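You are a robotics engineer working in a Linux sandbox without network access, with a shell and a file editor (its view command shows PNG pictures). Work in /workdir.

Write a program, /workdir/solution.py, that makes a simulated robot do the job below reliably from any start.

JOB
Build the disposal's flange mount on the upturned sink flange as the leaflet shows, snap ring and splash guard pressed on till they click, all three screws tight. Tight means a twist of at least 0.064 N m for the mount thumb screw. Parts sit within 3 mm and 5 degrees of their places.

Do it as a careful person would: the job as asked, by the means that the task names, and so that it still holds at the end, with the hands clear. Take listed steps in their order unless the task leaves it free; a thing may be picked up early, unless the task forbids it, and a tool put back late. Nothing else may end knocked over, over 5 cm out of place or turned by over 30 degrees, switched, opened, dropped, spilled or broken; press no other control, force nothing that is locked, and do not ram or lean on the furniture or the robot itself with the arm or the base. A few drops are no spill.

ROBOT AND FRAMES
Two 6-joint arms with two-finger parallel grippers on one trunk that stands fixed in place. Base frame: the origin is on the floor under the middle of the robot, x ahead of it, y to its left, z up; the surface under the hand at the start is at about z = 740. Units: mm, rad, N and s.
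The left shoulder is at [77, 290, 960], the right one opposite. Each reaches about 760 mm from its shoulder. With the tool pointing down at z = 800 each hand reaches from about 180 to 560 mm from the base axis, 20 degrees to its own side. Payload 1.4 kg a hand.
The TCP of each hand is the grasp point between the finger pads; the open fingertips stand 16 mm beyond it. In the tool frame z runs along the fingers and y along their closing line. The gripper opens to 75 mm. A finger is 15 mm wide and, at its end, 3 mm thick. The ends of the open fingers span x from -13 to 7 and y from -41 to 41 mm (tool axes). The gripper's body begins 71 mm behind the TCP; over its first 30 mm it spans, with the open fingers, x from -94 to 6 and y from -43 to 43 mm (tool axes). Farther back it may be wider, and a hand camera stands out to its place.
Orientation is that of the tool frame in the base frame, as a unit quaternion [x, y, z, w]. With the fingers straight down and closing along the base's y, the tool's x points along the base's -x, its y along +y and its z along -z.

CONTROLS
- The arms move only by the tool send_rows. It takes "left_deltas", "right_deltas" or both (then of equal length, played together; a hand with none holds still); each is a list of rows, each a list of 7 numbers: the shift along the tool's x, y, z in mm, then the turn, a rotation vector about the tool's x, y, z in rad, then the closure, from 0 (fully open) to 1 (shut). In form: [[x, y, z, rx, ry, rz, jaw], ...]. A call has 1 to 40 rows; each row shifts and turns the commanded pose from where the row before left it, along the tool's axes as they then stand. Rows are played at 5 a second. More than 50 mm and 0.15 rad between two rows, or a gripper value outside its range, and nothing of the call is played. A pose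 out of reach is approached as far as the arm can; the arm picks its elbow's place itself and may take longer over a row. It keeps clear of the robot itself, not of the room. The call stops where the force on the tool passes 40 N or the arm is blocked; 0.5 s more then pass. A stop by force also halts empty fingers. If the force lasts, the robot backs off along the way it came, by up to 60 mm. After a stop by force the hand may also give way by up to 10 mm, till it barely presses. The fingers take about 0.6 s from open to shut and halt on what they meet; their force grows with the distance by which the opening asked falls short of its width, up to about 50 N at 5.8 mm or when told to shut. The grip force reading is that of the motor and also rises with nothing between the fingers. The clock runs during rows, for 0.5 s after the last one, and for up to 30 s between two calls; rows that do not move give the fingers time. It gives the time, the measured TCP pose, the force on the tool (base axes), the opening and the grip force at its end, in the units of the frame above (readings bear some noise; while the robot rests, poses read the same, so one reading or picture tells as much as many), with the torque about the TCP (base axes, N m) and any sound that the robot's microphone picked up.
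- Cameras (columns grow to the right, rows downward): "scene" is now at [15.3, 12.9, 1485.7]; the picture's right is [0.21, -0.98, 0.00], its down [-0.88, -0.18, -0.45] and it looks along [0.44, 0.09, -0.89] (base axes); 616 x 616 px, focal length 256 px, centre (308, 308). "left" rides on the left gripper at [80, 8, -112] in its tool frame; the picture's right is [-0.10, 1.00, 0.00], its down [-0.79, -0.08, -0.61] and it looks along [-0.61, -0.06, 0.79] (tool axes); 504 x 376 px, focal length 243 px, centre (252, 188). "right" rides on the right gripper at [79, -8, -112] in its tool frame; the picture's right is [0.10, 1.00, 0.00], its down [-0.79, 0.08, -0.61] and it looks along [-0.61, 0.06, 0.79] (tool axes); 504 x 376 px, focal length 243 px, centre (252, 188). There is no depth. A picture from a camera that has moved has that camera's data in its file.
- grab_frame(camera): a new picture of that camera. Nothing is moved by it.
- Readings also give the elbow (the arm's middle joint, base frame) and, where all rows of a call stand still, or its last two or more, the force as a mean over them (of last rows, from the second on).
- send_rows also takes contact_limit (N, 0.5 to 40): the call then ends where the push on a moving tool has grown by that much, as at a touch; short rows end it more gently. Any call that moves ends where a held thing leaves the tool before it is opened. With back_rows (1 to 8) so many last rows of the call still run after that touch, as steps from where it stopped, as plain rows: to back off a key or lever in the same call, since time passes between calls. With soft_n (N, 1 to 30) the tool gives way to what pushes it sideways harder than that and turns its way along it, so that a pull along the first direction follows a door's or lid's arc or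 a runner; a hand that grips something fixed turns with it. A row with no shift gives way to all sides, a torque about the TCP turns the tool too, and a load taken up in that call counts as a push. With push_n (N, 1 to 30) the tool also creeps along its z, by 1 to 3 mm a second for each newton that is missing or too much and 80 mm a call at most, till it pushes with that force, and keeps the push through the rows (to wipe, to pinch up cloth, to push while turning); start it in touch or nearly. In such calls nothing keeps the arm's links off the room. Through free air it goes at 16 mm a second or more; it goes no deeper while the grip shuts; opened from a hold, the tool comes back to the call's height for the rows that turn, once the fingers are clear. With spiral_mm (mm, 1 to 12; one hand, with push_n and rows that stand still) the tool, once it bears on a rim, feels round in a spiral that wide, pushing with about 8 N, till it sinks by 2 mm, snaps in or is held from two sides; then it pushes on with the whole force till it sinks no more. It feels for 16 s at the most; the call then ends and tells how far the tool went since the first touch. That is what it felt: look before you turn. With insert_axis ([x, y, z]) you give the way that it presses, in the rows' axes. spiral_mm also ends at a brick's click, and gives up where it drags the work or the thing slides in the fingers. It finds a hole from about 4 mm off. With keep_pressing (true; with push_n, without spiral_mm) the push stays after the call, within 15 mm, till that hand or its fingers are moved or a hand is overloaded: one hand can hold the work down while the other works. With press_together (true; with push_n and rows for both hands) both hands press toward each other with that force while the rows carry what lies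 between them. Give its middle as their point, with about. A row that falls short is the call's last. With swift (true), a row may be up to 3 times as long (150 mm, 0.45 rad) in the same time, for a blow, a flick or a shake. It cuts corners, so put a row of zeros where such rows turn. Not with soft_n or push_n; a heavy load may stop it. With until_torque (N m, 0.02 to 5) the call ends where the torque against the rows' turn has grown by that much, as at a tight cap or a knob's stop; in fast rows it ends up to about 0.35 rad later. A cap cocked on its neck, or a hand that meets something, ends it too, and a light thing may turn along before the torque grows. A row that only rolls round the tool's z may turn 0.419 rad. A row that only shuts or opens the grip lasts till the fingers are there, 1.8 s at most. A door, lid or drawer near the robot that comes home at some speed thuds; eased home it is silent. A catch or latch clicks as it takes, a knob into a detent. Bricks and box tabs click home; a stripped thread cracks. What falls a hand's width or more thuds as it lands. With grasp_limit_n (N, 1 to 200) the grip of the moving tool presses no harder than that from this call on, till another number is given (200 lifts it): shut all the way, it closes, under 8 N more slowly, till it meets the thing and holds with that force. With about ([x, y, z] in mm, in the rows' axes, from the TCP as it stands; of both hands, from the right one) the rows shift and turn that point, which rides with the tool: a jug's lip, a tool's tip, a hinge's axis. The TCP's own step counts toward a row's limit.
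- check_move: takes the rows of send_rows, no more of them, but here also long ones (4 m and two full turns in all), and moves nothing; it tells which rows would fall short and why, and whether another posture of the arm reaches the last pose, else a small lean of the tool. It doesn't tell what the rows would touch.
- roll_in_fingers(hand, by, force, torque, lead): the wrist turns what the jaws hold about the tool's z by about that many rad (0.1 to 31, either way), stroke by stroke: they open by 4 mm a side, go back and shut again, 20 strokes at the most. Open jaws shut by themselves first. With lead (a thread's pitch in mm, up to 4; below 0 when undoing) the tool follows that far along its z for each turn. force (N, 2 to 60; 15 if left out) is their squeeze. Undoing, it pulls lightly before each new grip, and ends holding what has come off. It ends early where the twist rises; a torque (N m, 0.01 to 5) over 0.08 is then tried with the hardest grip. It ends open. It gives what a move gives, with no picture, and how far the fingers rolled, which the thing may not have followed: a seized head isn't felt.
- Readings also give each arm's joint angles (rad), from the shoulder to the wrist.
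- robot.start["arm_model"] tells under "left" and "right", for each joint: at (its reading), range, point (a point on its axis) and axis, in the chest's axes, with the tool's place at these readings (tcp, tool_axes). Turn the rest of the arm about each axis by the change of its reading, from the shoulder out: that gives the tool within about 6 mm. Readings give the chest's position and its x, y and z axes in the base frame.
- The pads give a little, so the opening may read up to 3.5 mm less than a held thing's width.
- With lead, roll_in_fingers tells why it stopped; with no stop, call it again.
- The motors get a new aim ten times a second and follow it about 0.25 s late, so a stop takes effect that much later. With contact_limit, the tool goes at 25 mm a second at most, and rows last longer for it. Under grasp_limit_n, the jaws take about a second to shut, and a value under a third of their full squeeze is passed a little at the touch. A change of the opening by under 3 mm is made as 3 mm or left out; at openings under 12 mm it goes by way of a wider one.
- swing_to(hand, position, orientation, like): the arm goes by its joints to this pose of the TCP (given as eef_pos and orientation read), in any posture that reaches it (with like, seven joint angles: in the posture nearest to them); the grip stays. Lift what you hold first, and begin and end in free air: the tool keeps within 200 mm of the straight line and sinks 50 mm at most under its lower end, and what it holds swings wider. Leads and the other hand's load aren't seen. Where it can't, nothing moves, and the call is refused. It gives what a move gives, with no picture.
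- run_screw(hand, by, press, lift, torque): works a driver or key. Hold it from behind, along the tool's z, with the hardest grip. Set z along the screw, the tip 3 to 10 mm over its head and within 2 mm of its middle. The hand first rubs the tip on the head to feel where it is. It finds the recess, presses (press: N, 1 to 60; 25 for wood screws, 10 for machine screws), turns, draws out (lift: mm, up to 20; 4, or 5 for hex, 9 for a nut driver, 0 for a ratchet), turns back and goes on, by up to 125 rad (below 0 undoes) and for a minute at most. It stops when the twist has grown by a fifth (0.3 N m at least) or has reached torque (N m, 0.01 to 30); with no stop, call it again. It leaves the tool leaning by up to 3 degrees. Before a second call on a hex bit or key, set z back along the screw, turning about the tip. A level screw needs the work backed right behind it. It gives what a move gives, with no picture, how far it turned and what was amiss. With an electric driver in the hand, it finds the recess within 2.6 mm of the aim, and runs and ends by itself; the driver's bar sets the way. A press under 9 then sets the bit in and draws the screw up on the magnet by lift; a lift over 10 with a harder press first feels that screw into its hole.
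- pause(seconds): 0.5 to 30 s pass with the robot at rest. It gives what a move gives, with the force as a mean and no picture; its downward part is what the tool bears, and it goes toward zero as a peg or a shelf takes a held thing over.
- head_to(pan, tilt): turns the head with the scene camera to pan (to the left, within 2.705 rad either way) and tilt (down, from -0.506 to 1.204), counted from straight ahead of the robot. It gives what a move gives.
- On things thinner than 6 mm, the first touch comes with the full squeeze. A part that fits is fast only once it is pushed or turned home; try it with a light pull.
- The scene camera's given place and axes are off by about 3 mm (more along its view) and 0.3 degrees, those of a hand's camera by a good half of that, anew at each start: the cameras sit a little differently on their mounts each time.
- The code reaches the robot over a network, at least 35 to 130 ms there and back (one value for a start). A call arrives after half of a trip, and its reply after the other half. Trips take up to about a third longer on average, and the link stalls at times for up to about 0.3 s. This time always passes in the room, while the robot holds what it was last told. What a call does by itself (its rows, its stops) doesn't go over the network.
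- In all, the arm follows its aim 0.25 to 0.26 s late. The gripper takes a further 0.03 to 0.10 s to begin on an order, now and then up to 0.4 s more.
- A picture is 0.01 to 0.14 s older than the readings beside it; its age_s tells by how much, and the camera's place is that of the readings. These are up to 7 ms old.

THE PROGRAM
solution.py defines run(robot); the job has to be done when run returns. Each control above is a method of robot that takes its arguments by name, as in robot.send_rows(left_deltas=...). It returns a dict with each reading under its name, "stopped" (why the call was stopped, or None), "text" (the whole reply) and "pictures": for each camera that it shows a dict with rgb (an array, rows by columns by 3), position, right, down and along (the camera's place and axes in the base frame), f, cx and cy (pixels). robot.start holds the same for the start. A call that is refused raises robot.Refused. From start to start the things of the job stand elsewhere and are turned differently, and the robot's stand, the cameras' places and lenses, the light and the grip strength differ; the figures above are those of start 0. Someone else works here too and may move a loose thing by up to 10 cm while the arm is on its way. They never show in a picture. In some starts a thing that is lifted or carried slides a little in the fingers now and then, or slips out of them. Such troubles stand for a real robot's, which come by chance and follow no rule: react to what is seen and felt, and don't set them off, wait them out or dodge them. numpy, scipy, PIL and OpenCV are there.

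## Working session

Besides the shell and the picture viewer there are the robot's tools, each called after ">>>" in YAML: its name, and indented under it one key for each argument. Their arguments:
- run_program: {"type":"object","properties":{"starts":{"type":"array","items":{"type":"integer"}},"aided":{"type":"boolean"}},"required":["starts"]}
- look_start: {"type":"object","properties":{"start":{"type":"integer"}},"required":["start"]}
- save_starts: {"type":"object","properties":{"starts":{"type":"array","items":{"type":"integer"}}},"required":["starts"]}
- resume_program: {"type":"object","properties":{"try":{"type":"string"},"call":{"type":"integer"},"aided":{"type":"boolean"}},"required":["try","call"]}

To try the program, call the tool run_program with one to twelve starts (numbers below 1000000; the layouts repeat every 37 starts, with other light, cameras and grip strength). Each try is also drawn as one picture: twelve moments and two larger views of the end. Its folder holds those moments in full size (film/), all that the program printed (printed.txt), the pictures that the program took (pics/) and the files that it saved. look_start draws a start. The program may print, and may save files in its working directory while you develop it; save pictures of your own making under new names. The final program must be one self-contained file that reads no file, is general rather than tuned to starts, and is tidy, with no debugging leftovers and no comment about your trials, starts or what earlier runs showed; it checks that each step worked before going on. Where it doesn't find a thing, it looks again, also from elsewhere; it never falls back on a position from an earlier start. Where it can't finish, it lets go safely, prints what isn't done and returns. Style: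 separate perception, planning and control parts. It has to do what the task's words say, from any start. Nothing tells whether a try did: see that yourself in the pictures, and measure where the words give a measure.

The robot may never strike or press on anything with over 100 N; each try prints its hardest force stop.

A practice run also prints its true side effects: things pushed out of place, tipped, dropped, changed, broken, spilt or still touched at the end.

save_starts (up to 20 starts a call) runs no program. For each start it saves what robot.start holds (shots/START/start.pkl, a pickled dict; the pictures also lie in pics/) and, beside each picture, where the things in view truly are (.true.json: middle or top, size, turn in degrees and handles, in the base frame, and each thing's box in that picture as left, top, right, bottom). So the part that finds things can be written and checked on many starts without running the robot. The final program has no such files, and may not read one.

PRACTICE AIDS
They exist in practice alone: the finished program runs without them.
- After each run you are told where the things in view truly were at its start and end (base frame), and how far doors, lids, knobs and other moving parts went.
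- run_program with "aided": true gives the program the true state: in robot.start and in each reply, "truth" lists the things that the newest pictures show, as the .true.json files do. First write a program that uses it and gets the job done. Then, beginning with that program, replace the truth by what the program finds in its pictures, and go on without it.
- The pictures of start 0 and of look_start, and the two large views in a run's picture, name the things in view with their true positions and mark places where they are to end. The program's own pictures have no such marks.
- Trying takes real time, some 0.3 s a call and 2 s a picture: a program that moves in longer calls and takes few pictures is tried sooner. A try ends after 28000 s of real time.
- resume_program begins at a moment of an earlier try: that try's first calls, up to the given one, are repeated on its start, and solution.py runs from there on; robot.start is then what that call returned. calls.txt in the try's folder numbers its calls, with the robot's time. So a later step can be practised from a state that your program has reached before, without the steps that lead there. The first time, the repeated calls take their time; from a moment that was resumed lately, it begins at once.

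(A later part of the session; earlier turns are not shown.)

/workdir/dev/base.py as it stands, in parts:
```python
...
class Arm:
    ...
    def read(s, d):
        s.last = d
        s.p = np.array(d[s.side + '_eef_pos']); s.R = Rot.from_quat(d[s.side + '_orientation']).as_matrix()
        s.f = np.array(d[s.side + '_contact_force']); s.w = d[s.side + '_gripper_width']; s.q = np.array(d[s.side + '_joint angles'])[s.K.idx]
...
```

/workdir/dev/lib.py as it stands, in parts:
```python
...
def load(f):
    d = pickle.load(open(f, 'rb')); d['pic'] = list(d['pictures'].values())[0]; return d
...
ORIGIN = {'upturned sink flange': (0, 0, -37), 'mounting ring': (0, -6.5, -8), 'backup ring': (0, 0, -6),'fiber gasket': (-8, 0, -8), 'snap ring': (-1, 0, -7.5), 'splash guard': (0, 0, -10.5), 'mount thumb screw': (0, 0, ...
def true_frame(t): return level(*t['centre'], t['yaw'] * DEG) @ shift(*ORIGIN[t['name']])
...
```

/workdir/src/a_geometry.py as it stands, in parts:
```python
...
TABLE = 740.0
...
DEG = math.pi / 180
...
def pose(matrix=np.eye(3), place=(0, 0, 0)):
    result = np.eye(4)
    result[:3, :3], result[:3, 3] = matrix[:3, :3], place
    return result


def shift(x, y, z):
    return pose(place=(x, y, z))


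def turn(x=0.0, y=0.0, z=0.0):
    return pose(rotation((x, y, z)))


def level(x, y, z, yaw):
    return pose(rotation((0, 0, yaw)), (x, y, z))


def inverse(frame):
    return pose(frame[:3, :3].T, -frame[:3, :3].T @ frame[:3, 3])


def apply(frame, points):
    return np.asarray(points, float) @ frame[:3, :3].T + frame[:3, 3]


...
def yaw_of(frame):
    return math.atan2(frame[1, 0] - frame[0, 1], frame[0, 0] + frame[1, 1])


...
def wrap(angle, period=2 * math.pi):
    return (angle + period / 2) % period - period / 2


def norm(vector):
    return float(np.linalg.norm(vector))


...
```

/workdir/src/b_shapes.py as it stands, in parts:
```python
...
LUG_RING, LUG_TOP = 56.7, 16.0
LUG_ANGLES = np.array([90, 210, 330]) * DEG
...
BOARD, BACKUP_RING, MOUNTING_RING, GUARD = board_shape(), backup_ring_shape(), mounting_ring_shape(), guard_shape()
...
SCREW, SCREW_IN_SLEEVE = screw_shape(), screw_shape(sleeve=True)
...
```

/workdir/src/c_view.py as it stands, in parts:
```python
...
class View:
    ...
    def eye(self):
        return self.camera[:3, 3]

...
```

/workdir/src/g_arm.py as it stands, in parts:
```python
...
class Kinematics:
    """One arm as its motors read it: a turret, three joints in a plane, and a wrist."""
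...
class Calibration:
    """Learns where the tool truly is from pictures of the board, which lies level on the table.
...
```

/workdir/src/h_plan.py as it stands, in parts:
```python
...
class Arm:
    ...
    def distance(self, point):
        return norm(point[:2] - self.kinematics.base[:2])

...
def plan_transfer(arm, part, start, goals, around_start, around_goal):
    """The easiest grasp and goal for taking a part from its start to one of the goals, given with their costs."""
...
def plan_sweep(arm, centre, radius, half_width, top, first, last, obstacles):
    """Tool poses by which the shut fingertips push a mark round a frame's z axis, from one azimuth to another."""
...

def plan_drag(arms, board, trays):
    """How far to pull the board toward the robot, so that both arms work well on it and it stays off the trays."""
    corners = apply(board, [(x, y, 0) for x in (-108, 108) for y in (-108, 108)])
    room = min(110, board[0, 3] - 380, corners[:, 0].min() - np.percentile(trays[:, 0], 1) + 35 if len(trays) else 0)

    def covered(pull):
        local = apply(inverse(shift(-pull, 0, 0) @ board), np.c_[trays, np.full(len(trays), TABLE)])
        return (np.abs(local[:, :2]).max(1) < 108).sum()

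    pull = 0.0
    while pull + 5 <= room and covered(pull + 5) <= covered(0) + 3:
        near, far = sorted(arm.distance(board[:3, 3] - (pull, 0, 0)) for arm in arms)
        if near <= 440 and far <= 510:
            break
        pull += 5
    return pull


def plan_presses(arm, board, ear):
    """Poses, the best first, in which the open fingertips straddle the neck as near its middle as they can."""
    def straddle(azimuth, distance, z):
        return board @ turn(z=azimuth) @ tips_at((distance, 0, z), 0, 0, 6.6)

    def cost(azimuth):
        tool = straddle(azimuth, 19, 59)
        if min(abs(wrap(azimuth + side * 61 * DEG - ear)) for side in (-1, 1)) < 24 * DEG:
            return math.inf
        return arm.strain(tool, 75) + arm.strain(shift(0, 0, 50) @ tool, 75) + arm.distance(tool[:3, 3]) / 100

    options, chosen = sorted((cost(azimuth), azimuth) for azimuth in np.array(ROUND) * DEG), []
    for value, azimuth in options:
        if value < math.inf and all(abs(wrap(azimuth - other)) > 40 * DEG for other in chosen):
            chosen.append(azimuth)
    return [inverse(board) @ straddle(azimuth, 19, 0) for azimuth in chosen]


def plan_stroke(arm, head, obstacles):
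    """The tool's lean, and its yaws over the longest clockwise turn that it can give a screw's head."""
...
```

```bash
cd /workdir; cat > dev/t8.py <<'E'
exec(open('/workdir/dev/lib.py').read())
import json
ORIGIN['backup ring tray']=(0,0,0); ORIGIN['mounting ring tray']=(0,0,0)
for s in (range(int(sys.argv[1]),37,2) if len(sys.argv)==2 else map(int,sys.argv[2:])):
    t0=time.time(); d=pickle.load(open(f'shots/{s}/start.pkl','rb')); th={}
    for c in ('scene','left','right'):
        for t in json.load(open(f'shots/{s}/pics/000_{c}.true.json'))['things']: th[(t['name'],*t['centre'])]=t
    th=list(th.values()); T=lambda n:[true_frame(t) for t in th if t['name']==n]
    arms=[]
    for side in ('left','right'):
        k=Kinematics(d['arm_model'][side],np.array(d['chest position'])); arms.append(Arm(k,Calibration(k,np.eye(4))))
    board=T('upturned sink flange')[0]
    trays=np.vstack([apply(f,[(x,y,0) for x in range(-125,126,5) for y in range(-165,166,5)])[:,:2] for n in ('backup ring tray','mounting ring tray') for f in T(n)])
    pull=plan_drag(arms,board,trays); board=shift(-pull,0,0)@board
    o='%2d pull %3d dL %d dR %d'%(s,pull,arms[0].distance(board[:3,3]),arms[1].distance(board[:3,3])); around=[(BOARD,board)]; ear=0
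    def lean_of(g): return round(math.asin(g[2,0])/DEG)
    for part,n in zip(PARTS,('fiber gasket','backup ring','mounting ring','snap ring','mount thumb screw','splash guard')):
        arm=arms[0 if part in (FIBER_GASKET,BACKUP) else 1]
        if part is THUMB_SCREW:
            S=sorted(T(n),key=lambda f:f[0,3])
            for i,a in enumerate(LUG_ANGLES):
                hole=board@turn(z=a)@shift(LUG_RING,0,47)
                c,g,goal=plan_transfer(arm,part,pose(place=S[i][:3,3]),[(pose(place=hole[:3,3])@turn(z=y),0) for y in part.yaws],[(SCREW,f) for f in S[i+1:]]+[(GUARD,T('splash guard')[0])],around)
                head=apply(hole,(0,0,34)); l,ys=plan_stroke(min(arms,key=lambda a:a.distance(head)),head,around)
                o+=' | scr %.1f l%s n%d'%(c,lean_of(g) if g is not None else '',len(ys)); around.append((SCREW,hole@shift(0,0,-5.5)))
            w=[plan_sweep(arms[0],board,LUG_RING,9.7,92,a-.3,a,[around[0]]+[x for j,x in enumerate(around[-3:]) if j!=i]) is not None for i,a in enumerate(LUG_ANGLES)]; o+=' sw%d'%sum(w)
            continue
        f=part.shape.folds
        goals=[(board@level(0,0,max(part.lowest,part.seat)+(4 if part in(MOUNTING,SNAP) else 0),y),0 if not f or abs(wrap(y,2*math.pi/f))<.01 else 1+abs(wrap(y,2*math.pi/f))/3) for y in part.yaws]
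        c,g,goal=plan_transfer(arm,part,T(n)[0],goals,[(BOARD,board)],around)
        if g is None: o+=' | %s NONE'%n[:3]; continue
        y=wrap(yaw_of(inverse(board)@goal),2*math.pi/max(f,1)) if f else 0
        o+=' | %s %.1f l%d'%(n[:3],c,lean_of(g))+(' y%d'%(y/DEG) if abs(y)>.01 else '')
        if abs(y)>.01 and f==1:
            ok=[plan_sweep(a,board,*((74.2,8,50) if part is FIBER_GASKET else (47,7.2,72.5)),y,0,[(BOARD,board)] if part is FIBER_GASKET else []) is not None for a in arms]; o+=' sw%d%d'%tuple(ok)
        if part is SNAP: o+=' pr%d'%len(plan_presses(arms[0],board,0))
        around.append((part.shape,board@shift(0,0,part.seat)))
    print(o,'t%.0f'%(time.time()-t0),flush=True)
E
(OMP_NUM_THREADS=1 python3 dev/t8.py 0 > dev/o0.txt 2>&1 &  OMP_NUM_THREADS=1 python3 dev/t8.py 1 > dev/o1.txt 2>&1; wait); sort -n dev/o0.txt dev/o1.txt
```

```text
                                               ~^^^
                                               ~^^^
    c,g,goal=plan_transfer(arm,part,pose(place=S[i][:3,3]),[(pose(place=hole[:3,3])@turn(z=y),0) for y in part.yaws],[(SCREW,f) for f in S[i+1:]]+[(GUARD,T('splash guard')[0])],around)
    c,g,goal=plan_transfer(arm,part,pose(place=S[i][:3,3]),[(pose(place=hole[:3,3])@turn(z=y),0) for y in part.yaws],[(SCREW,f) for f in S[i+1:]]+[(GUARD,T('splash guard')[0])],around)
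  File "/workdir/dev/t8.py", line 23, in <module>
  File "/workdir/dev/t8.py", line 23, in <module>
 0 pull   0 dL 364 dR 488 | fib 0.0 l0 | bac 0.3 l0 | mou 0.2 l0 | sna 2.1 l0 y135 sw11 pr5 | scr 0.3 l0 n27 | scr 0.1 l-10 n27 | scr 0.9 l-20 n27 sw3 | spl 0.1 l0 t3
IndexError: list index out of range
IndexError: list index out of range
Traceback (most recent call last):
Traceback (most recent call last):
11 pull  10 dL 437 dR 484 | fib 0.0 l0 | bac 0.3 l0 | mou 0.2 l0 | sna 1.6 l0 y45 sw11 pr5 | scr 0.1 l-10 n27 | scr 0.5 l-20 n27 | scr 0.1 l-10 n27 sw3 | spl 0.2 l0 t2
13 pull  70 dL 477 dR 517 | fib 0.5 l-20 | bac 0.4 l0 | mou 0.7 l-20 | sna 1.9 l0 y-45 sw11 pr2 | scr 1.2 l-27 n11 | scr 0.5 l-20 n27 | scr 0.1 l-10 n27 sw3 | spl 0.6 l-10 t2
15 pull  35 dL 391 dR 507 | fib 1.3 l0 y45 sw11 | bac 0.3 l0 | mou 0.4 l-10 | sna 2.4 l0 y135 sw11 pr5 | scr 0.1 l-10 n27 | scr 0.5 l-10 n27 | scr 1.2 l-27 n27 sw3 | spl 0.4 l-10 t3
17 pull  50 dL 438 dR 441 | fib 2.2 l0 y-135 sw11 | bac 0.3 l0 | mou 0.2 l0 | sna 1.5 l0 y-45 sw11 pr4 | scr 0.4 l-10 n27 | scr 0.1 l-10 n27 | scr 0.0 l0 n27 sw3 | spl 0.0 l0 t2
19 pull  65 dL 482 dR 438 | fib 0.1 l-10 | bac 0.3 l0 | mou 0.2 l0 | sna 2.0 l-10 y-105 sw11 pr2 | scr 0.0 l0 n27 | scr 0.0 l0 n27 | scr 0.5 l-10 n27 sw3 | spl 0.0 l0 t2
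21 pull   5 dL 437 dR 474 | fib 0.0 l0 | bac 0.3 l0 | mou 0.2 l0 | sna 0.4 l-10 pr5 | scr 0.1 l-10 n27 | scr 0.5 l-20 n27 | scr 0.1 l-10 n27 sw3 | spl 0.1 l0 t2
23 pull   0 dL 418 dR 529 | fib 1.5 l-10 y75 sw10 | bac 0.3 l0 | mou 0.7 l-20 | sna 1.2 l-10 pr4 | scr 1.6 l-27 n27 | scr 0.5 l-20 n27 | scr 0.2 l-10 n27 sw3 | spl 0.6 l-20 t3
25 pull  20 dL 381 dR 508 | fib 0.0 l0 | bac 0.3 l0 | mou 0.4 l0 | sna 2.2 l0 y119 sw11 pr5 | scr 0.1 l-10 n27 | scr 0.5 l-20 n27 | scr 1.2 l-27 n27 sw3 | spl 0.4 l0 t3
```

```bash
cd /workdir; python3 - <<'E'
p='src/h_plan.py'; s=open(p).read()
a=s.index('def plan_drag'); b=s.index('def plan_presses')
s=s[:a]+'''def plan_drag(arms, board, trays):
    """The pull toward the robot after which both arms work best on the board.

    The board keeps off the trays, and comes hardly nearer than they lie, so that it stays on the table.
    """
    def covered(frame):
        local = apply(inverse(frame), np.c_[trays, np.full(len(trays), TABLE)])
        return (np.abs(local[:, :2]).max(1) < 108).sum()

    def cost(pull):
        near, far = sorted(arm.distance(board[:3, 3] + pull) for arm in arms)
        return max(0, near - 440) + 0.7 * max(0, far - 510) + 0.1 * norm(pull) + 12 * pull.any()

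    front = apply(board, [(x, y, 0) for x in (-100, 100) for y in (-100, 100)])[:, 0].min()
    room = min(board[0, 3] - 380, front - np.percentile(trays[:, 0], 1) + 30) if len(trays) else 0
    pulls = [np.zeros(3)]
    for angle in np.arange(-30, 31, 10) * DEG:
        for length in range(5, 111, 5):
            pull = -length * np.array([math.cos(angle), math.sin(angle), 0])
            if -pull[0] > room or covered(shift(*pull) @ board) > covered(board) + 3:
                break
            pulls.append(pull)
    return min(pulls, key=cost)


'''+s[b:]
open(p,'w').write(s)
p='dev/t8.py'; s=open(p).read()
s=s.replace("board=shift(-pull,0,0)@board","board=shift(*pull)@board").replace("pull %3d","pull %d,%d").replace("(s,pull,","(s,*pull[:2],").replace("S=sorted(T(n),key=lambda f:f[0,3])","S=sorted((T(n)*3)[:3],key=lambda f:f[0,3]) if T(n) else [shift(-65-50*k,0,3)@T('splash guard')[0] for k in (2,1,0)]").replace("for f in S[i+1:]]","for f in S[i+1:] if norm(f-S[i])>9]").replace("return round(math.asin(g[2,0])","return -round(math.asin(g[2,0])")
open(p,'w').write(s)
E
(OMP_NUM_THREADS=1 python3 dev/t8.py 0 > dev/o0.txt 2>&1 &  OMP_NUM_THREADS=1 python3 dev/t8.py 1 > dev/o1.txt 2>&1; wait); sort -n dev/o0.txt dev/o1.txt | sed 's/ | /|/g; s/ n27//g; s/ l0//g; s/ sw11//g; s/ sw3//; s/|bac 0.3//'
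```

```text
 0 pull 0,0 dL 364 dR 488|fib 0.0|mou 0.2|sna 2.1 y135 pr5|scr 0.3|scr 0.1 l10|scr 0.9 l20|spl 0.1 t3
 1 pull -32,-11 dL 453 dR 544|fib 1.4 l10 y45 sw10|mou 0.7 l20|sna 2.7 l20 y-150 pr3|scr 2.5 l35|scr 0.5 l20|scr 0.9 l20 n21|spl 0.6 l20 t3
 2 pull -37,-13 dL 413 dR 508|fib 0.1 l10|mou 0.4 l10|sna 2.3 l-10 y-30 pr4|scr 0.9 l20|scr 0.5 l20|scr 0.1 l10|spl 0.4 l10 t3
 3 pull 0,0 dL 402 dR 445|fib 1.3 y-59|mou 0.2|sna 1.4 y29 pr4|scr 0.0|scr 0.5 l20|scr 0.0|spl 0.0 t2
 4 pull 0,0 dL 338 dR 481|fib 0.6|mou 0.2|sna 1.3 l20 pr5|scr 0.1 l10|scr 0.1 l10|scr 0.5 l20|spl 0.1 t3
 5 pull -70,-25 dL 500 dR 437|fib 1.4 l10 y-59|mou 0.2|sna 1.6 y-59 pr1|scr 0.4 l10|scr 0.1 l10|scr 0.0 sw2|spl 0.0 t2
 6 pull -43,-24 dL 428 dR 508|fib 0.1 l10|mou 0.4 l10|sna 1.3 l10 pr4|scr 1.2 l27|scr 0.5 l20|scr 0.1 l10|spl 0.4 l10 t3
 7 pull 0,0 dL 410 dR 450|fib 2.1 y29|mou 0.2|sna 1.5 y-45 pr4|scr 0.5 l20|scr 0.1 l10|scr 0.0|spl 0.0 t3
 8 pull -82,-47 dL 426 dR 507|fib 0.1 l10|mou 0.4 l10|sna 1.5 l27 pr4|scr 1.2 l27|scr 0.1 l10|scr 0.5 l20|spl 0.4 l10 t3
 9 pull 0,0 dL 420 dR 527|fib 1.5 y29|mou 0.7|sna 2.1 y-59 pr4|scr 1.9 l27|scr 0.5 l20|scr 0.3 l10|spl 0.6 l20 t4
10 pull -90,0 dL 446 dR 552|fib 0.1 l10|bac 0.9 l20|mou 0.8 l20|sna 2.3 l20 y-75 pr4|scr 2.5 l35 n25|scr 2.0 l27|scr 0.5 l20|spl 0.6 l20 t3
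11 pull 0,0 dL 445 dR 491|fib 0.0|mou 0.3|sna 1.6 y45 pr4|scr 0.1 l10|scr 1.0 l20|scr 0.2 l10|spl 0.2 l10 t3
12 pull -47,27 dL 438 dR 497|fib 0.1 l10|mou 0.3|sna 0.4 l10 pr4|scr 0.8 l20|scr 0.5 l20|scr 0.1 l10|spl 0.3 l10 t4
13 pull -73,42 dL 452 dR 543|fib 0.1 l10|bac 0.4|mou 0.7 l20|sna 2.4 l20 y-90 pr4|scr 2.5 l35 n25|scr 1.2 l27|scr 0.4 l10|spl 0.6 l20 t3
14 pull -60,0 dL 438 dR 509|fib 0.1 l10|mou 0.4 l10|sna 1.8 y-30 pr4|scr 1.2 l20|scr 0.5 l20|scr 0.1 l10|spl 0.4 l10 t2
15 pull 0,0 dL 421 dR 530|fib 1.3 y59 sw10|mou 0.7 l20|sna 2.8 y135 pr5|scr 0.4 l10|scr 0.5 l20|scr 2.5 l35|spl 0.6 l20 t3
16 pull 0,0 dL 427 dR 393|fib 1.3 y-59|mou 0.2|sna 0.3 pr5|scr 0.0|scr 0.1 l10|scr 0.0|spl 0.0 t2
17 pull -34,19 dL 437 dR 466|fib 2.1 y29|mou 0.2|sna 1.5 y-45 pr4|scr 0.5 l20|scr 0.2 l10|scr 0.0|spl 0.1 t3
18 pull 0,0 dL 363 dR 497|fib NONE|bac 0.2|mou 0.3 l10|sna 0.4 l10 pr4|scr 0.5 l20|scr 0.5 l20|scr 0.1|spl 0.3 l10 t3
19 pull -51,-18 dL 505 dR 437|fib 0.1 l10|mou 0.2|sna 2.0 l10 y-105 pr2|scr 0.0|scr 0.0|scr 0.5 l10|spl 0.0 t2
20 pull 0,0 dL 396 dR 497|fib 1.2 y-14|mou 0.3|sna 2.1 y-120 pr4|scr 0.9 l20|scr 0.1 l10|scr 0.5 l20|spl 0.3 l10 t3
21 pull 0,0 dL 441 dR 478|fib 0.0|mou 0.2|sna 0.4 l10 pr4|scr 0.1 l10|scr 0.5 l20|scr 0.1 l10|spl 0.1 t3
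22 pull -25,-14 dL 429 dR 509|fib 1.4|mou 0.4|sna 2.0 l10 y-75 pr4|scr 1.2 l27|scr 0.1 l10|scr 0.5 l20|spl 0.4 l10 t3
23 pull 0,0 dL 418 dR 529|fib 1.5 l10 y75 sw10|mou 0.7 l20|sna 1.2 l10 pr4|scr 1.6 l27|scr 0.5 l20|scr 0.2 l10|spl 0.6 l20 t3
24 pull 0,0 dL 439 dR 546|fib 0.1 l10|mou 0.7 l20|sna 0.8 l20 pr4|scr 2.5 l35|scr 1.2 l27|scr 0.4 l10|spl 0.6 l20 t3
25 pull 0,0 dL 398 dR 521|fib 0.0|mou 0.5|sna 2.4 y119 pr5|scr 0.2 l10|scr 0.5 l20|scr 1.4 l27|spl 0.6 l20 t4
26 pull 0,0 dL 384 dR 520|fib 0.0|mou 0.6 l10|sna 0.7 l10 pr4|scr 1.2 l27|scr 1.1 l20|scr 0.1 l10|spl 0.6 l20 t4
27 pull 0,0 dL 410 dR 526|fib 0.1 l10|mou 0.7 l10|sna 0.8 l20 pr4|scr 1.2 l27|scr 0.8 l20|scr 0.1 l10|spl 0.6 l20 t3
28 pull -51,-29 dL 423 dR 509|fib 0.1 l10|mou 0.4 l10|sna 1.5 l10 pr4|scr 1.2 l27|scr 0.5 l20|scr 0.1 l10|spl 0.4 l10 t3
29 pull 0,0 dL 340 dR 456|fib 0.5|mou 0.2|sna 2.2 l-10 pr5|scr 0.1|scr 0.0|scr 0.5 l20|spl 0.0 t2
30 pull 0,0 dL 379 dR 504|fib 0.0|mou 0.3|sna 0.8 l20 pr4|scr 1.2 l27|scr 0.1 l10|scr 0.5 l20|spl 0.3 t3
31 pull -47,-27 dL 429 dR 509|fib 0.0|mou 0.4|sna NONE|scr 0.1 l10|scr 0.5 l20|scr 1.2 l27|spl 0.4 t3
32 pull -38,22 dL 437 dR 504|fib 1.7 y-120|mou 0.4 l10|sna 0.5 l10 pr4|scr 1.0 l20|scr 0.5 l20|scr 0.1 l10|spl 0.4 l10 t3
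33 pull 0,0 dL 388 dR 488|fib 0.0|mou 0.2|sna 2.4 l-10 y59 pr4|scr 0.1 l10|scr 0.5 l20|scr 0.5 l10|spl 0.2 l10 t3
34 pull -38,22 dL 435 dR 500|fib 1.7 y-120|mou 0.3 l10|sna 0.4 l10 pr4|scr 0.6 l20|scr 0.5 l20|scr 0.1 l10|spl 0.3 l10 t3
35 pull 0,0 dL 381 dR 487|fib 1.2 y29|mou 0.2|sna 0.4 l10 pr4|scr 0.5 l20|scr 0.5 l10|scr 0.1 l10|spl 0.2 l10 t3
36 pull 0,0 dL 419 dR 464|fib 0.0|mou 0.2|sna 1.5 l10 pr4|scr 0.0|scr 0.5 l20|scr 0.1 l10|spl 0.0 t2
```

```bash
cd /workdir; ls; ls src dev; cat mk.sh; wc -l src/*.py; cat src/a_geometry.py src/b_shapes.py
```

```text
__pycache__
dev
m.png
m2.png
mk.sh
pics
runs
shots
solution.py
src
start0
dev:
base.py
cal.py
cal2.py
cams0.pkl
cams1.pkl
cams9.pkl
devtools.py
e1.py
e2.py
e3.py
e4.py
e5.py
fing.py
fit.py
geo.py
geo_backup.png
geo_gasket.png
geo_guard.png
geo_mount.png
geo_rtray.png
geo_screw.png
geo_snap.png
kin.py
lib.py
mont.py
o0.txt
o1.txt
obs.pkl
pm.py
rec0.pkl
rec1.pkl
t.py
t2.py
t3.py
t4.py
t5.py
t6.py
t7.py
t8.py
tab.py
top.py
viz.py
vm.py
x0.py
x1.py
x10.py
x11.py
x12.py
x13.py
x14.py
x2.py
x3.py
x4.py
x5.py
x6.py
x7.py
x8.py
x9.py
z2.py
zoom.py

src:
a_geometry.py
b_shapes.py
c_view.py
d_find.py
g_arm.py
h_plan.py
k_hand.py
#!/bin/sh
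cd /workdir; cat src/[a-y]_*.py dev/devtools.py "$@" > solution.py; python3 -m py_compile solution.py && echo built
   82 src/a_geometry.py
  225 src/b_shapes.py
  154 src/c_view.py
  137 src/d_find.py
  147 src/g_arm.py
  199 src/h_plan.py
  146 src/k_hand.py
 1090 total
"""Builds the disposal's flange mount on the upturned sink flange.

Units are mm, rad and N. A pose is a 4 x 4 matrix. The parts of this file:
geometry, perception, planning, control, and the job itself.
"""
import itertools
import math

import cv2
import numpy as np
from scipy.spatial.transform import Rotation

# ======================================================================
# Geometry
# ======================================================================

TABLE = 740.0
UP = np.array([0.0, 0.0, 1.0])
DEG = math.pi / 180


def rotation(vector):
    return cv2.Rodrigues(np.array(vector, float))[0]


def rotation_vector(matrix):
    return Rotation.from_matrix(matrix[:3, :3]).as_rotvec()


def pose(matrix=np.eye(3), place=(0, 0, 0)):
    result = np.eye(4)
    result[:3, :3], result[:3, 3] = matrix[:3, :3], place
    return result


def shift(x, y, z):
    return pose(place=(x, y, z))


def turn(x=0.0, y=0.0, z=0.0):
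    return pose(rotation((x, y, z)))


def level(x, y, z, yaw):
    return pose(rotation((0, 0, yaw)), (x, y, z))


def inverse(frame):
    return pose(frame[:3, :3].T, -frame[:3, :3].T @ frame[:3, 3])


def apply(frame, points):
    return np.asarray(points, float) @ frame[:3, :3].T + frame[:3, 3]


def nudged(frame, step):
    """The frame, shifted by step[:3] and turned about its origin by step[3:]."""
    return pose(rotation(step[3:]) @ frame[:3, :3], frame[:3, 3] + step[:3])


def offset(frame, origin):
    """The step that nudges origin to frame."""
    return np.r_[frame[:3, 3] - origin[:3, 3], rotation_vector(frame[:3, :3] @ origin[:3, :3].T)]


def yaw_of(frame):
    return math.atan2(frame[1, 0] - frame[0, 1], frame[0, 0] + frame[1, 1])


def tilt_of(frame):
    return math.acos(min(1.0, abs(frame[2, 2])))


def wrap(angle, period=2 * math.pi):
    return (angle + period / 2) % period - period / 2


def norm(vector):
    return float(np.linalg.norm(vector))


DOWN = turn(y=math.pi)


# ======================================================================
# Perception: what the things look like
# ======================================================================

# How an edge differs from its outside, in brightness, warmth and greenness.
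ANY, BRIGHT, DARK = (0, 0, 0), (1, 0, 0), (-1, 0, 0)
WARM, COOL, NOT_GREEN, BLACK = (0, 1, 0), (0, -1, 0), (0, 0, -1), (-0.8, 0, -0.6)
# An edge counts always, where its wall faces the camera, or where it faces away.
ALWAYS, FRONT, BACK = 0, 1, -1


class Shape:
    """Points on a thing's edges, and the solid rings that may hide them.

    Key edges belong to the marks that tell how the thing is turned; folds counts the turns that look alike.
    """

    def __init__(self, folds=0):
        self.rows, self.posts, self.solids, self.tabs = np.zeros((0, 14)), [], [], []
        self.folds, self.mark, self.skin = folds, None, None

    def _add(self, points, tangents, normals, look, side, key):
        tail = np.tile([*look, side, key], (len(points), 1))
        self.rows = np.vstack([self.rows, np.hstack([points, tangents, normals, tail])])

    def circle(self, radius, z, look, side=ALWAYS, centre=(0, 0), hole=False, key=False):
        count = max(12, int(round(radius)) * 2)
        angle = np.arange(count) * 2 * math.pi / count
        out = np.c_[np.cos(angle), np.sin(angle), 0 * angle]
        self._add(radius * out + [*centre, z], np.cross(UP, out), -out if hole else out, look, side, key)

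    def line(self, start, end, normal, look, side=ALWAYS, count=5, key=False):
        start, end = np.array(start, float), np.array(end, float)
        share = (np.arange(count)[:, None] + 1) / (count + 1)
        ones = np.ones((count, 1))
        self._add(start + share * (end - start), ones * (end - start) / norm(end - start),
                  ones * normal, look, side, key)

    def square(self, half, z, look, side, count=20):
        for out in (-1, 1):
            self.line((out * half, -half, z), (out * half, half, z), (out, 0, 0), look, side, count)
            self.line((-half, out * half, z), (half, out * half, z), (0, out, 0), look, side, count)

    def wall(self, radius, bottom, top, look, **options):
        """The outline of a round wall: its foot in front and its top behind."""
        self.circle(radius, bottom, look, FRONT, **options)
        self.circle(radius, top, look, BACK, **options)

    def post(self, radius, bottom, top, look, centre=(0, 0), count=5, key=False):
        """An upright cylinder, whose side edges depend on the viewpoint."""
        self.posts.append((np.array(centre, float), radius, bottom, top, look, count, key))

    def solid(self, inner, outer, bottom, top, centre=(0, 0)):
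        self.solids.append((np.array(centre, float), inner, outer, bottom, top))

    def colour(self, radius, z, low, high):
        """A circle on the thing's face, and the bounds of the brightness, warmth and greenness there."""
        angle = np.arange(36) * 10 * DEG
        self.skin = np.c_[radius * np.cos(angle), radius * np.sin(angle), z + 0 * angle], low, high

    def hides(self, points, eye, slack=0.3, count=None):
        hidden, ray = np.zeros(len(points), bool), eye - points
        rise = np.where(np.abs(ray[:, 2]) < 1e-6, 1e-6, ray[:, 2])
        for centre, inner, outer, bottom, top in self.solids[:count]:
            a, b = (bottom + slack - points[:, 2]) / rise, (top - slack - points[:, 2]) / rise
            enter, leave = np.maximum(np.minimum(a, b), 0), np.minimum(np.maximum(a, b), 1)
            start, run = points[:, :2] - centre, ray[:, :2]
            closest = np.clip(-(start * run).sum(1) / ((run * run).sum(1) + 1e-9), enter, leave)
            near, first, last = (np.hypot(*(start + run * t[:, None]).T) for t in (closest, enter, leave))
            hidden |= (leave > enter) & (near < outer - slack) & (np.maximum(first, last) > inner + slack)
        return hidden

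    def gap(self, points):
        """The least distance of these points from the thing."""
        least = math.inf
        for centre, inner, outer, bottom, top in self.solids + self.tabs:
            radius, z = np.hypot(*(points[:, :2] - centre).T), points[:, 2]
            least = min(least, np.hypot(radius - radius.clip(inner, outer), z - z.clip(bottom, top)).min())
        return least

    def edges(self, eye):
        """The rows of the edge points that can be seen from eye."""
        sides = Shape()
        for centre, radius, bottom, top, look, count, key in self.posts:
            towards = eye[:2] - centre
            if norm(towards) > 3 * radius:
                for sign in (-1, 1):
                    angle = math.atan2(towards[1], towards[0]) + sign * math.acos(radius / norm(towards))
                    out = np.array([math.cos(angle), math.sin(angle)])
                    foot = centre + radius * out
                    sides.line((*foot, bottom), (*foot, top), (*out, 0), look, count=count, key=key)
        rows = np.vstack([self.rows, sides.rows])
        facing = ((eye - rows[:, :3]) * rows[:, 6:9]).sum(1)
        return rows[(rows[:, 12] * facing >= 0) & ~self.hides(rows[:, :3], eye)]


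NECK_RADIUS, NECK_BORE, NECK_TOP = 42.0, 39.0, 74.0
LUG_RING, LUG_TOP = 56.7, 16.0
LUG_ANGLES = np.array([90, 210, 330]) * DEG
SCREW_LENGTH, HEAD_FOOT = 50.5, 42.0
GREY = (0.42, -0.1, -0.04), (1.0, 0.13, 0.09)


def board_shape():
    shape = Shape(folds=4)
    shape.square(100, 30, WARM, BACK)
    shape.square(100, 0, WARM, FRONT, count=10)
    shape.square(82, 32, COOL, BACK)
    shape.square(82, 30, COOL, FRONT)
    shape.circle(NECK_BORE, NECK_TOP, BRIGHT, hole=True, key=True)
    shape.solid(NECK_BORE, NECK_RADIUS, 30, NECK_TOP)
    shape.solid(-1, 100, 0, 30)
    return shape


def tabbed_ring_shape(inner, outer, half_width, tab_inner, tab_outer, height, look, colours):
    """A flat ring with an upright tab on its x axis."""
    shape, thickness, middle = Shape(folds=1), 2.8, (tab_inner + tab_outer) / 2
    shape.wall(outer, 0, thickness, look)
    shape.wall(inner, 0, thickness, look, hole=True)
    shape.solid(inner, outer, 0, thickness)
    section = [(middle, z) for z in np.arange(4, height - 0.5, 1.0)]
    for sign in (-1, 1):
        y, out = sign * half_width, (0, sign, 0)
        shape.line((middle, y, thickness), (middle, y, height), out, look, count=4, key=True)
        if tab_inner > outer:
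            shape.line((outer, y, 0), (tab_outer, y, 0), out, look, FRONT, key=True)
            shape.line((outer, y, thickness), (tab_inner, y, thickness), out, look, BACK, key=True)
            section += [(r, 1.5) for r in np.linspace(outer + 3, middle, 5)]
    shape.line((tab_outer, -half_width, height), (tab_outer, half_width, height), (1, 0, 0), look, BACK, key=True)
    shape.line((tab_inner, -half_width, height), (tab_inner, half_width, height), (-1, 0, 0), look, BACK, key=True)
    shape.tabs.append((np.array([middle, 0]), -1, half_width, 0, height))
    shape.mark = np.array(section), 0.0, half_width / middle
    shape.colour((inner + outer) / 2, thickness, *colours)
    return shape


def backup_ring_shape():
    shape = Shape()
    shape.circle(68.5, 12.5, ANY)
    shape.circle(64.8, 12.5, ANY, FRONT, hole=True)
    shape.circle(64.8, 2.5, ANY, FRONT, hole=True)
    shape.wall(42.9, 0.3, 2.5, ANY, hole=True)
    shape.solid(42.9, 68.5, 0, 2.5)
    shape.solid(64.8, 68.5, 0, 12.5)
    shape.colour(50, 2.5, *GREY)
    return shape


def mounting_ring_shape():
    shape, foot, top = Shape(folds=3), 0.9, LUG_TOP - 0.9
    centres = LUG_RING * np.c_[np.cos(LUG_ANGLES), np.sin(LUG_ANGLES)]
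    for radius, hole in ((50.6, False), (42.5, True)):
        shape.wall(radius, foot, top, WARM, hole=hole)
        shape.circle(radius, top, BRIGHT, FRONT, hole=hole)
    shape.solid(42.5, 50.6, 0, top)
    for centre in centres:
        shape.wall(7, foot, top, WARM, centre=centre, key=True)
        shape.circle(7, top, BRIGHT, FRONT, centre, key=True)
        shape.circle(3.2, top - 1, BRIGHT, centre=centre, hole=True, key=True)
        shape.post(7, 0, top, WARM, centre, count=3, key=True)
        shape.solid(4.2, 7, 0, top, centre)
    places = shape.rows[:, :2]
    off_wall = np.linalg.norm(places, axis=1) > 51.1
    off_lugs = np.linalg.norm(places[:, None] - centres, axis=2).min(1) > 7.5
    shape.rows = shape.rows[np.where(shape.rows[:, 13] > 0, off_wall, off_lugs)]
    section = [(r, z) for r in (53, 55, 58, 60) for z in (top, 10, 5)]
    shape.mark = np.array(section), LUG_ANGLES[0], 6 / LUG_RING
    shape.colour(46.5, top, (0.4, 0.07, 0.025), (1.0, 0.4, 0.15))
    return shape


def guard_shape():
    shape = Shape(folds=8)
    shape.wall(42.5, 8, 11.2, BLACK)
    shape.circle(38.2, 21, BLACK, BACK)
    shape.circle(38.2, 21, BRIGHT, FRONT)
    shape.circle(33, 21, BRIGHT, FRONT, hole=True)
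    shape.circle(33, 3.5, DARK, FRONT, hole=True)
    shape.wall(5.4, 0, 3.5, ANY, hole=True)
    shape.solid(33, 38.2, 0, 21)
    shape.solid(33, 42.5, 8, 11.2)
    shape.solid(5.4, 33, 0, 3.5)
    shape.colour(20, 3.5, (0.15, -0.1, -0.07), (0.54, 0.14, 0.04))
    return shape


def screw_shape(sleeve=False):
    shape = Shape()
    shape.circle(9.7, SCREW_LENGTH, ANY)
    shape.circle(9.7, HEAD_FOOT, ANY, FRONT)
    shape.post(9.7, HEAD_FOOT, SCREW_LENGTH, ANY, count=3)
    shape.post(2.8, 17, HEAD_FOOT, ANY, count=7)
    shape.circle(5, 17, ANY)
    shape.solid(-1, 9.7, HEAD_FOOT, SCREW_LENGTH)
    shape.solid(-1, 2.8, 0, SCREW_LENGTH)
    shape.solid(-1, 5, 15, 17)
    if sleeve:
        shape.post(7.3, -3, 15, BLACK)
        shape.wall(7.3, -3, 15, BLACK)
    else:
        shape.post(2.8, 0, 15, ANY, count=6)
        shape.circle(2.5, 0, ANY, FRONT)
    shape.colour(5, SCREW_LENGTH, *GREY)
    return shape


BOARD, BACKUP_RING, MOUNTING_RING, GUARD = board_shape(), backup_ring_shape(), mounting_ring_shape(), guard_shape()
GASKET = tabbed_ring_shape(42.0, 60.1, 8.1, 72.6, 75.8, 16, WARM, ((0.45, 0.17, -0.2), (1.0, 0.5, -0.05)))
SNAP_RING = tabbed_ring_shape(42.55, 47, 7.2, 45, 48.3, 14.5, BLACK, ((0.15, -0.13, -0.07), (0.85, 0.12, 0.12)))
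SCREW, SCREW_IN_SLEEVE = screw_shape(), screw_shape(sleeve=True)


def finger_shape(opening):
    shape = Shape()
    for sign in (-1, 1):
        def at(x, y, z):
            return x, sign * (opening / 2 + y), z
        shape.line(at(6.6, 2.08, 14), at(6.4, 6.21, -8), (0, sign, 0), DARK, count=12)
        shape.line(at(6.6, 7.34, -14), at(6.6, 20.35, -45), (0, sign, 0), DARK, count=12)
        shape.line(at(-16.3, -0.28, 0), at(-44, 1.67, -30), (0, -sign, 0), DARK, count=12)
        shape.line(at(4.6, 0.3, 16.4), at(4.6, 2.2, 16.4), (0.8, 0, 0.6), DARK, count=3)
    return shape
```

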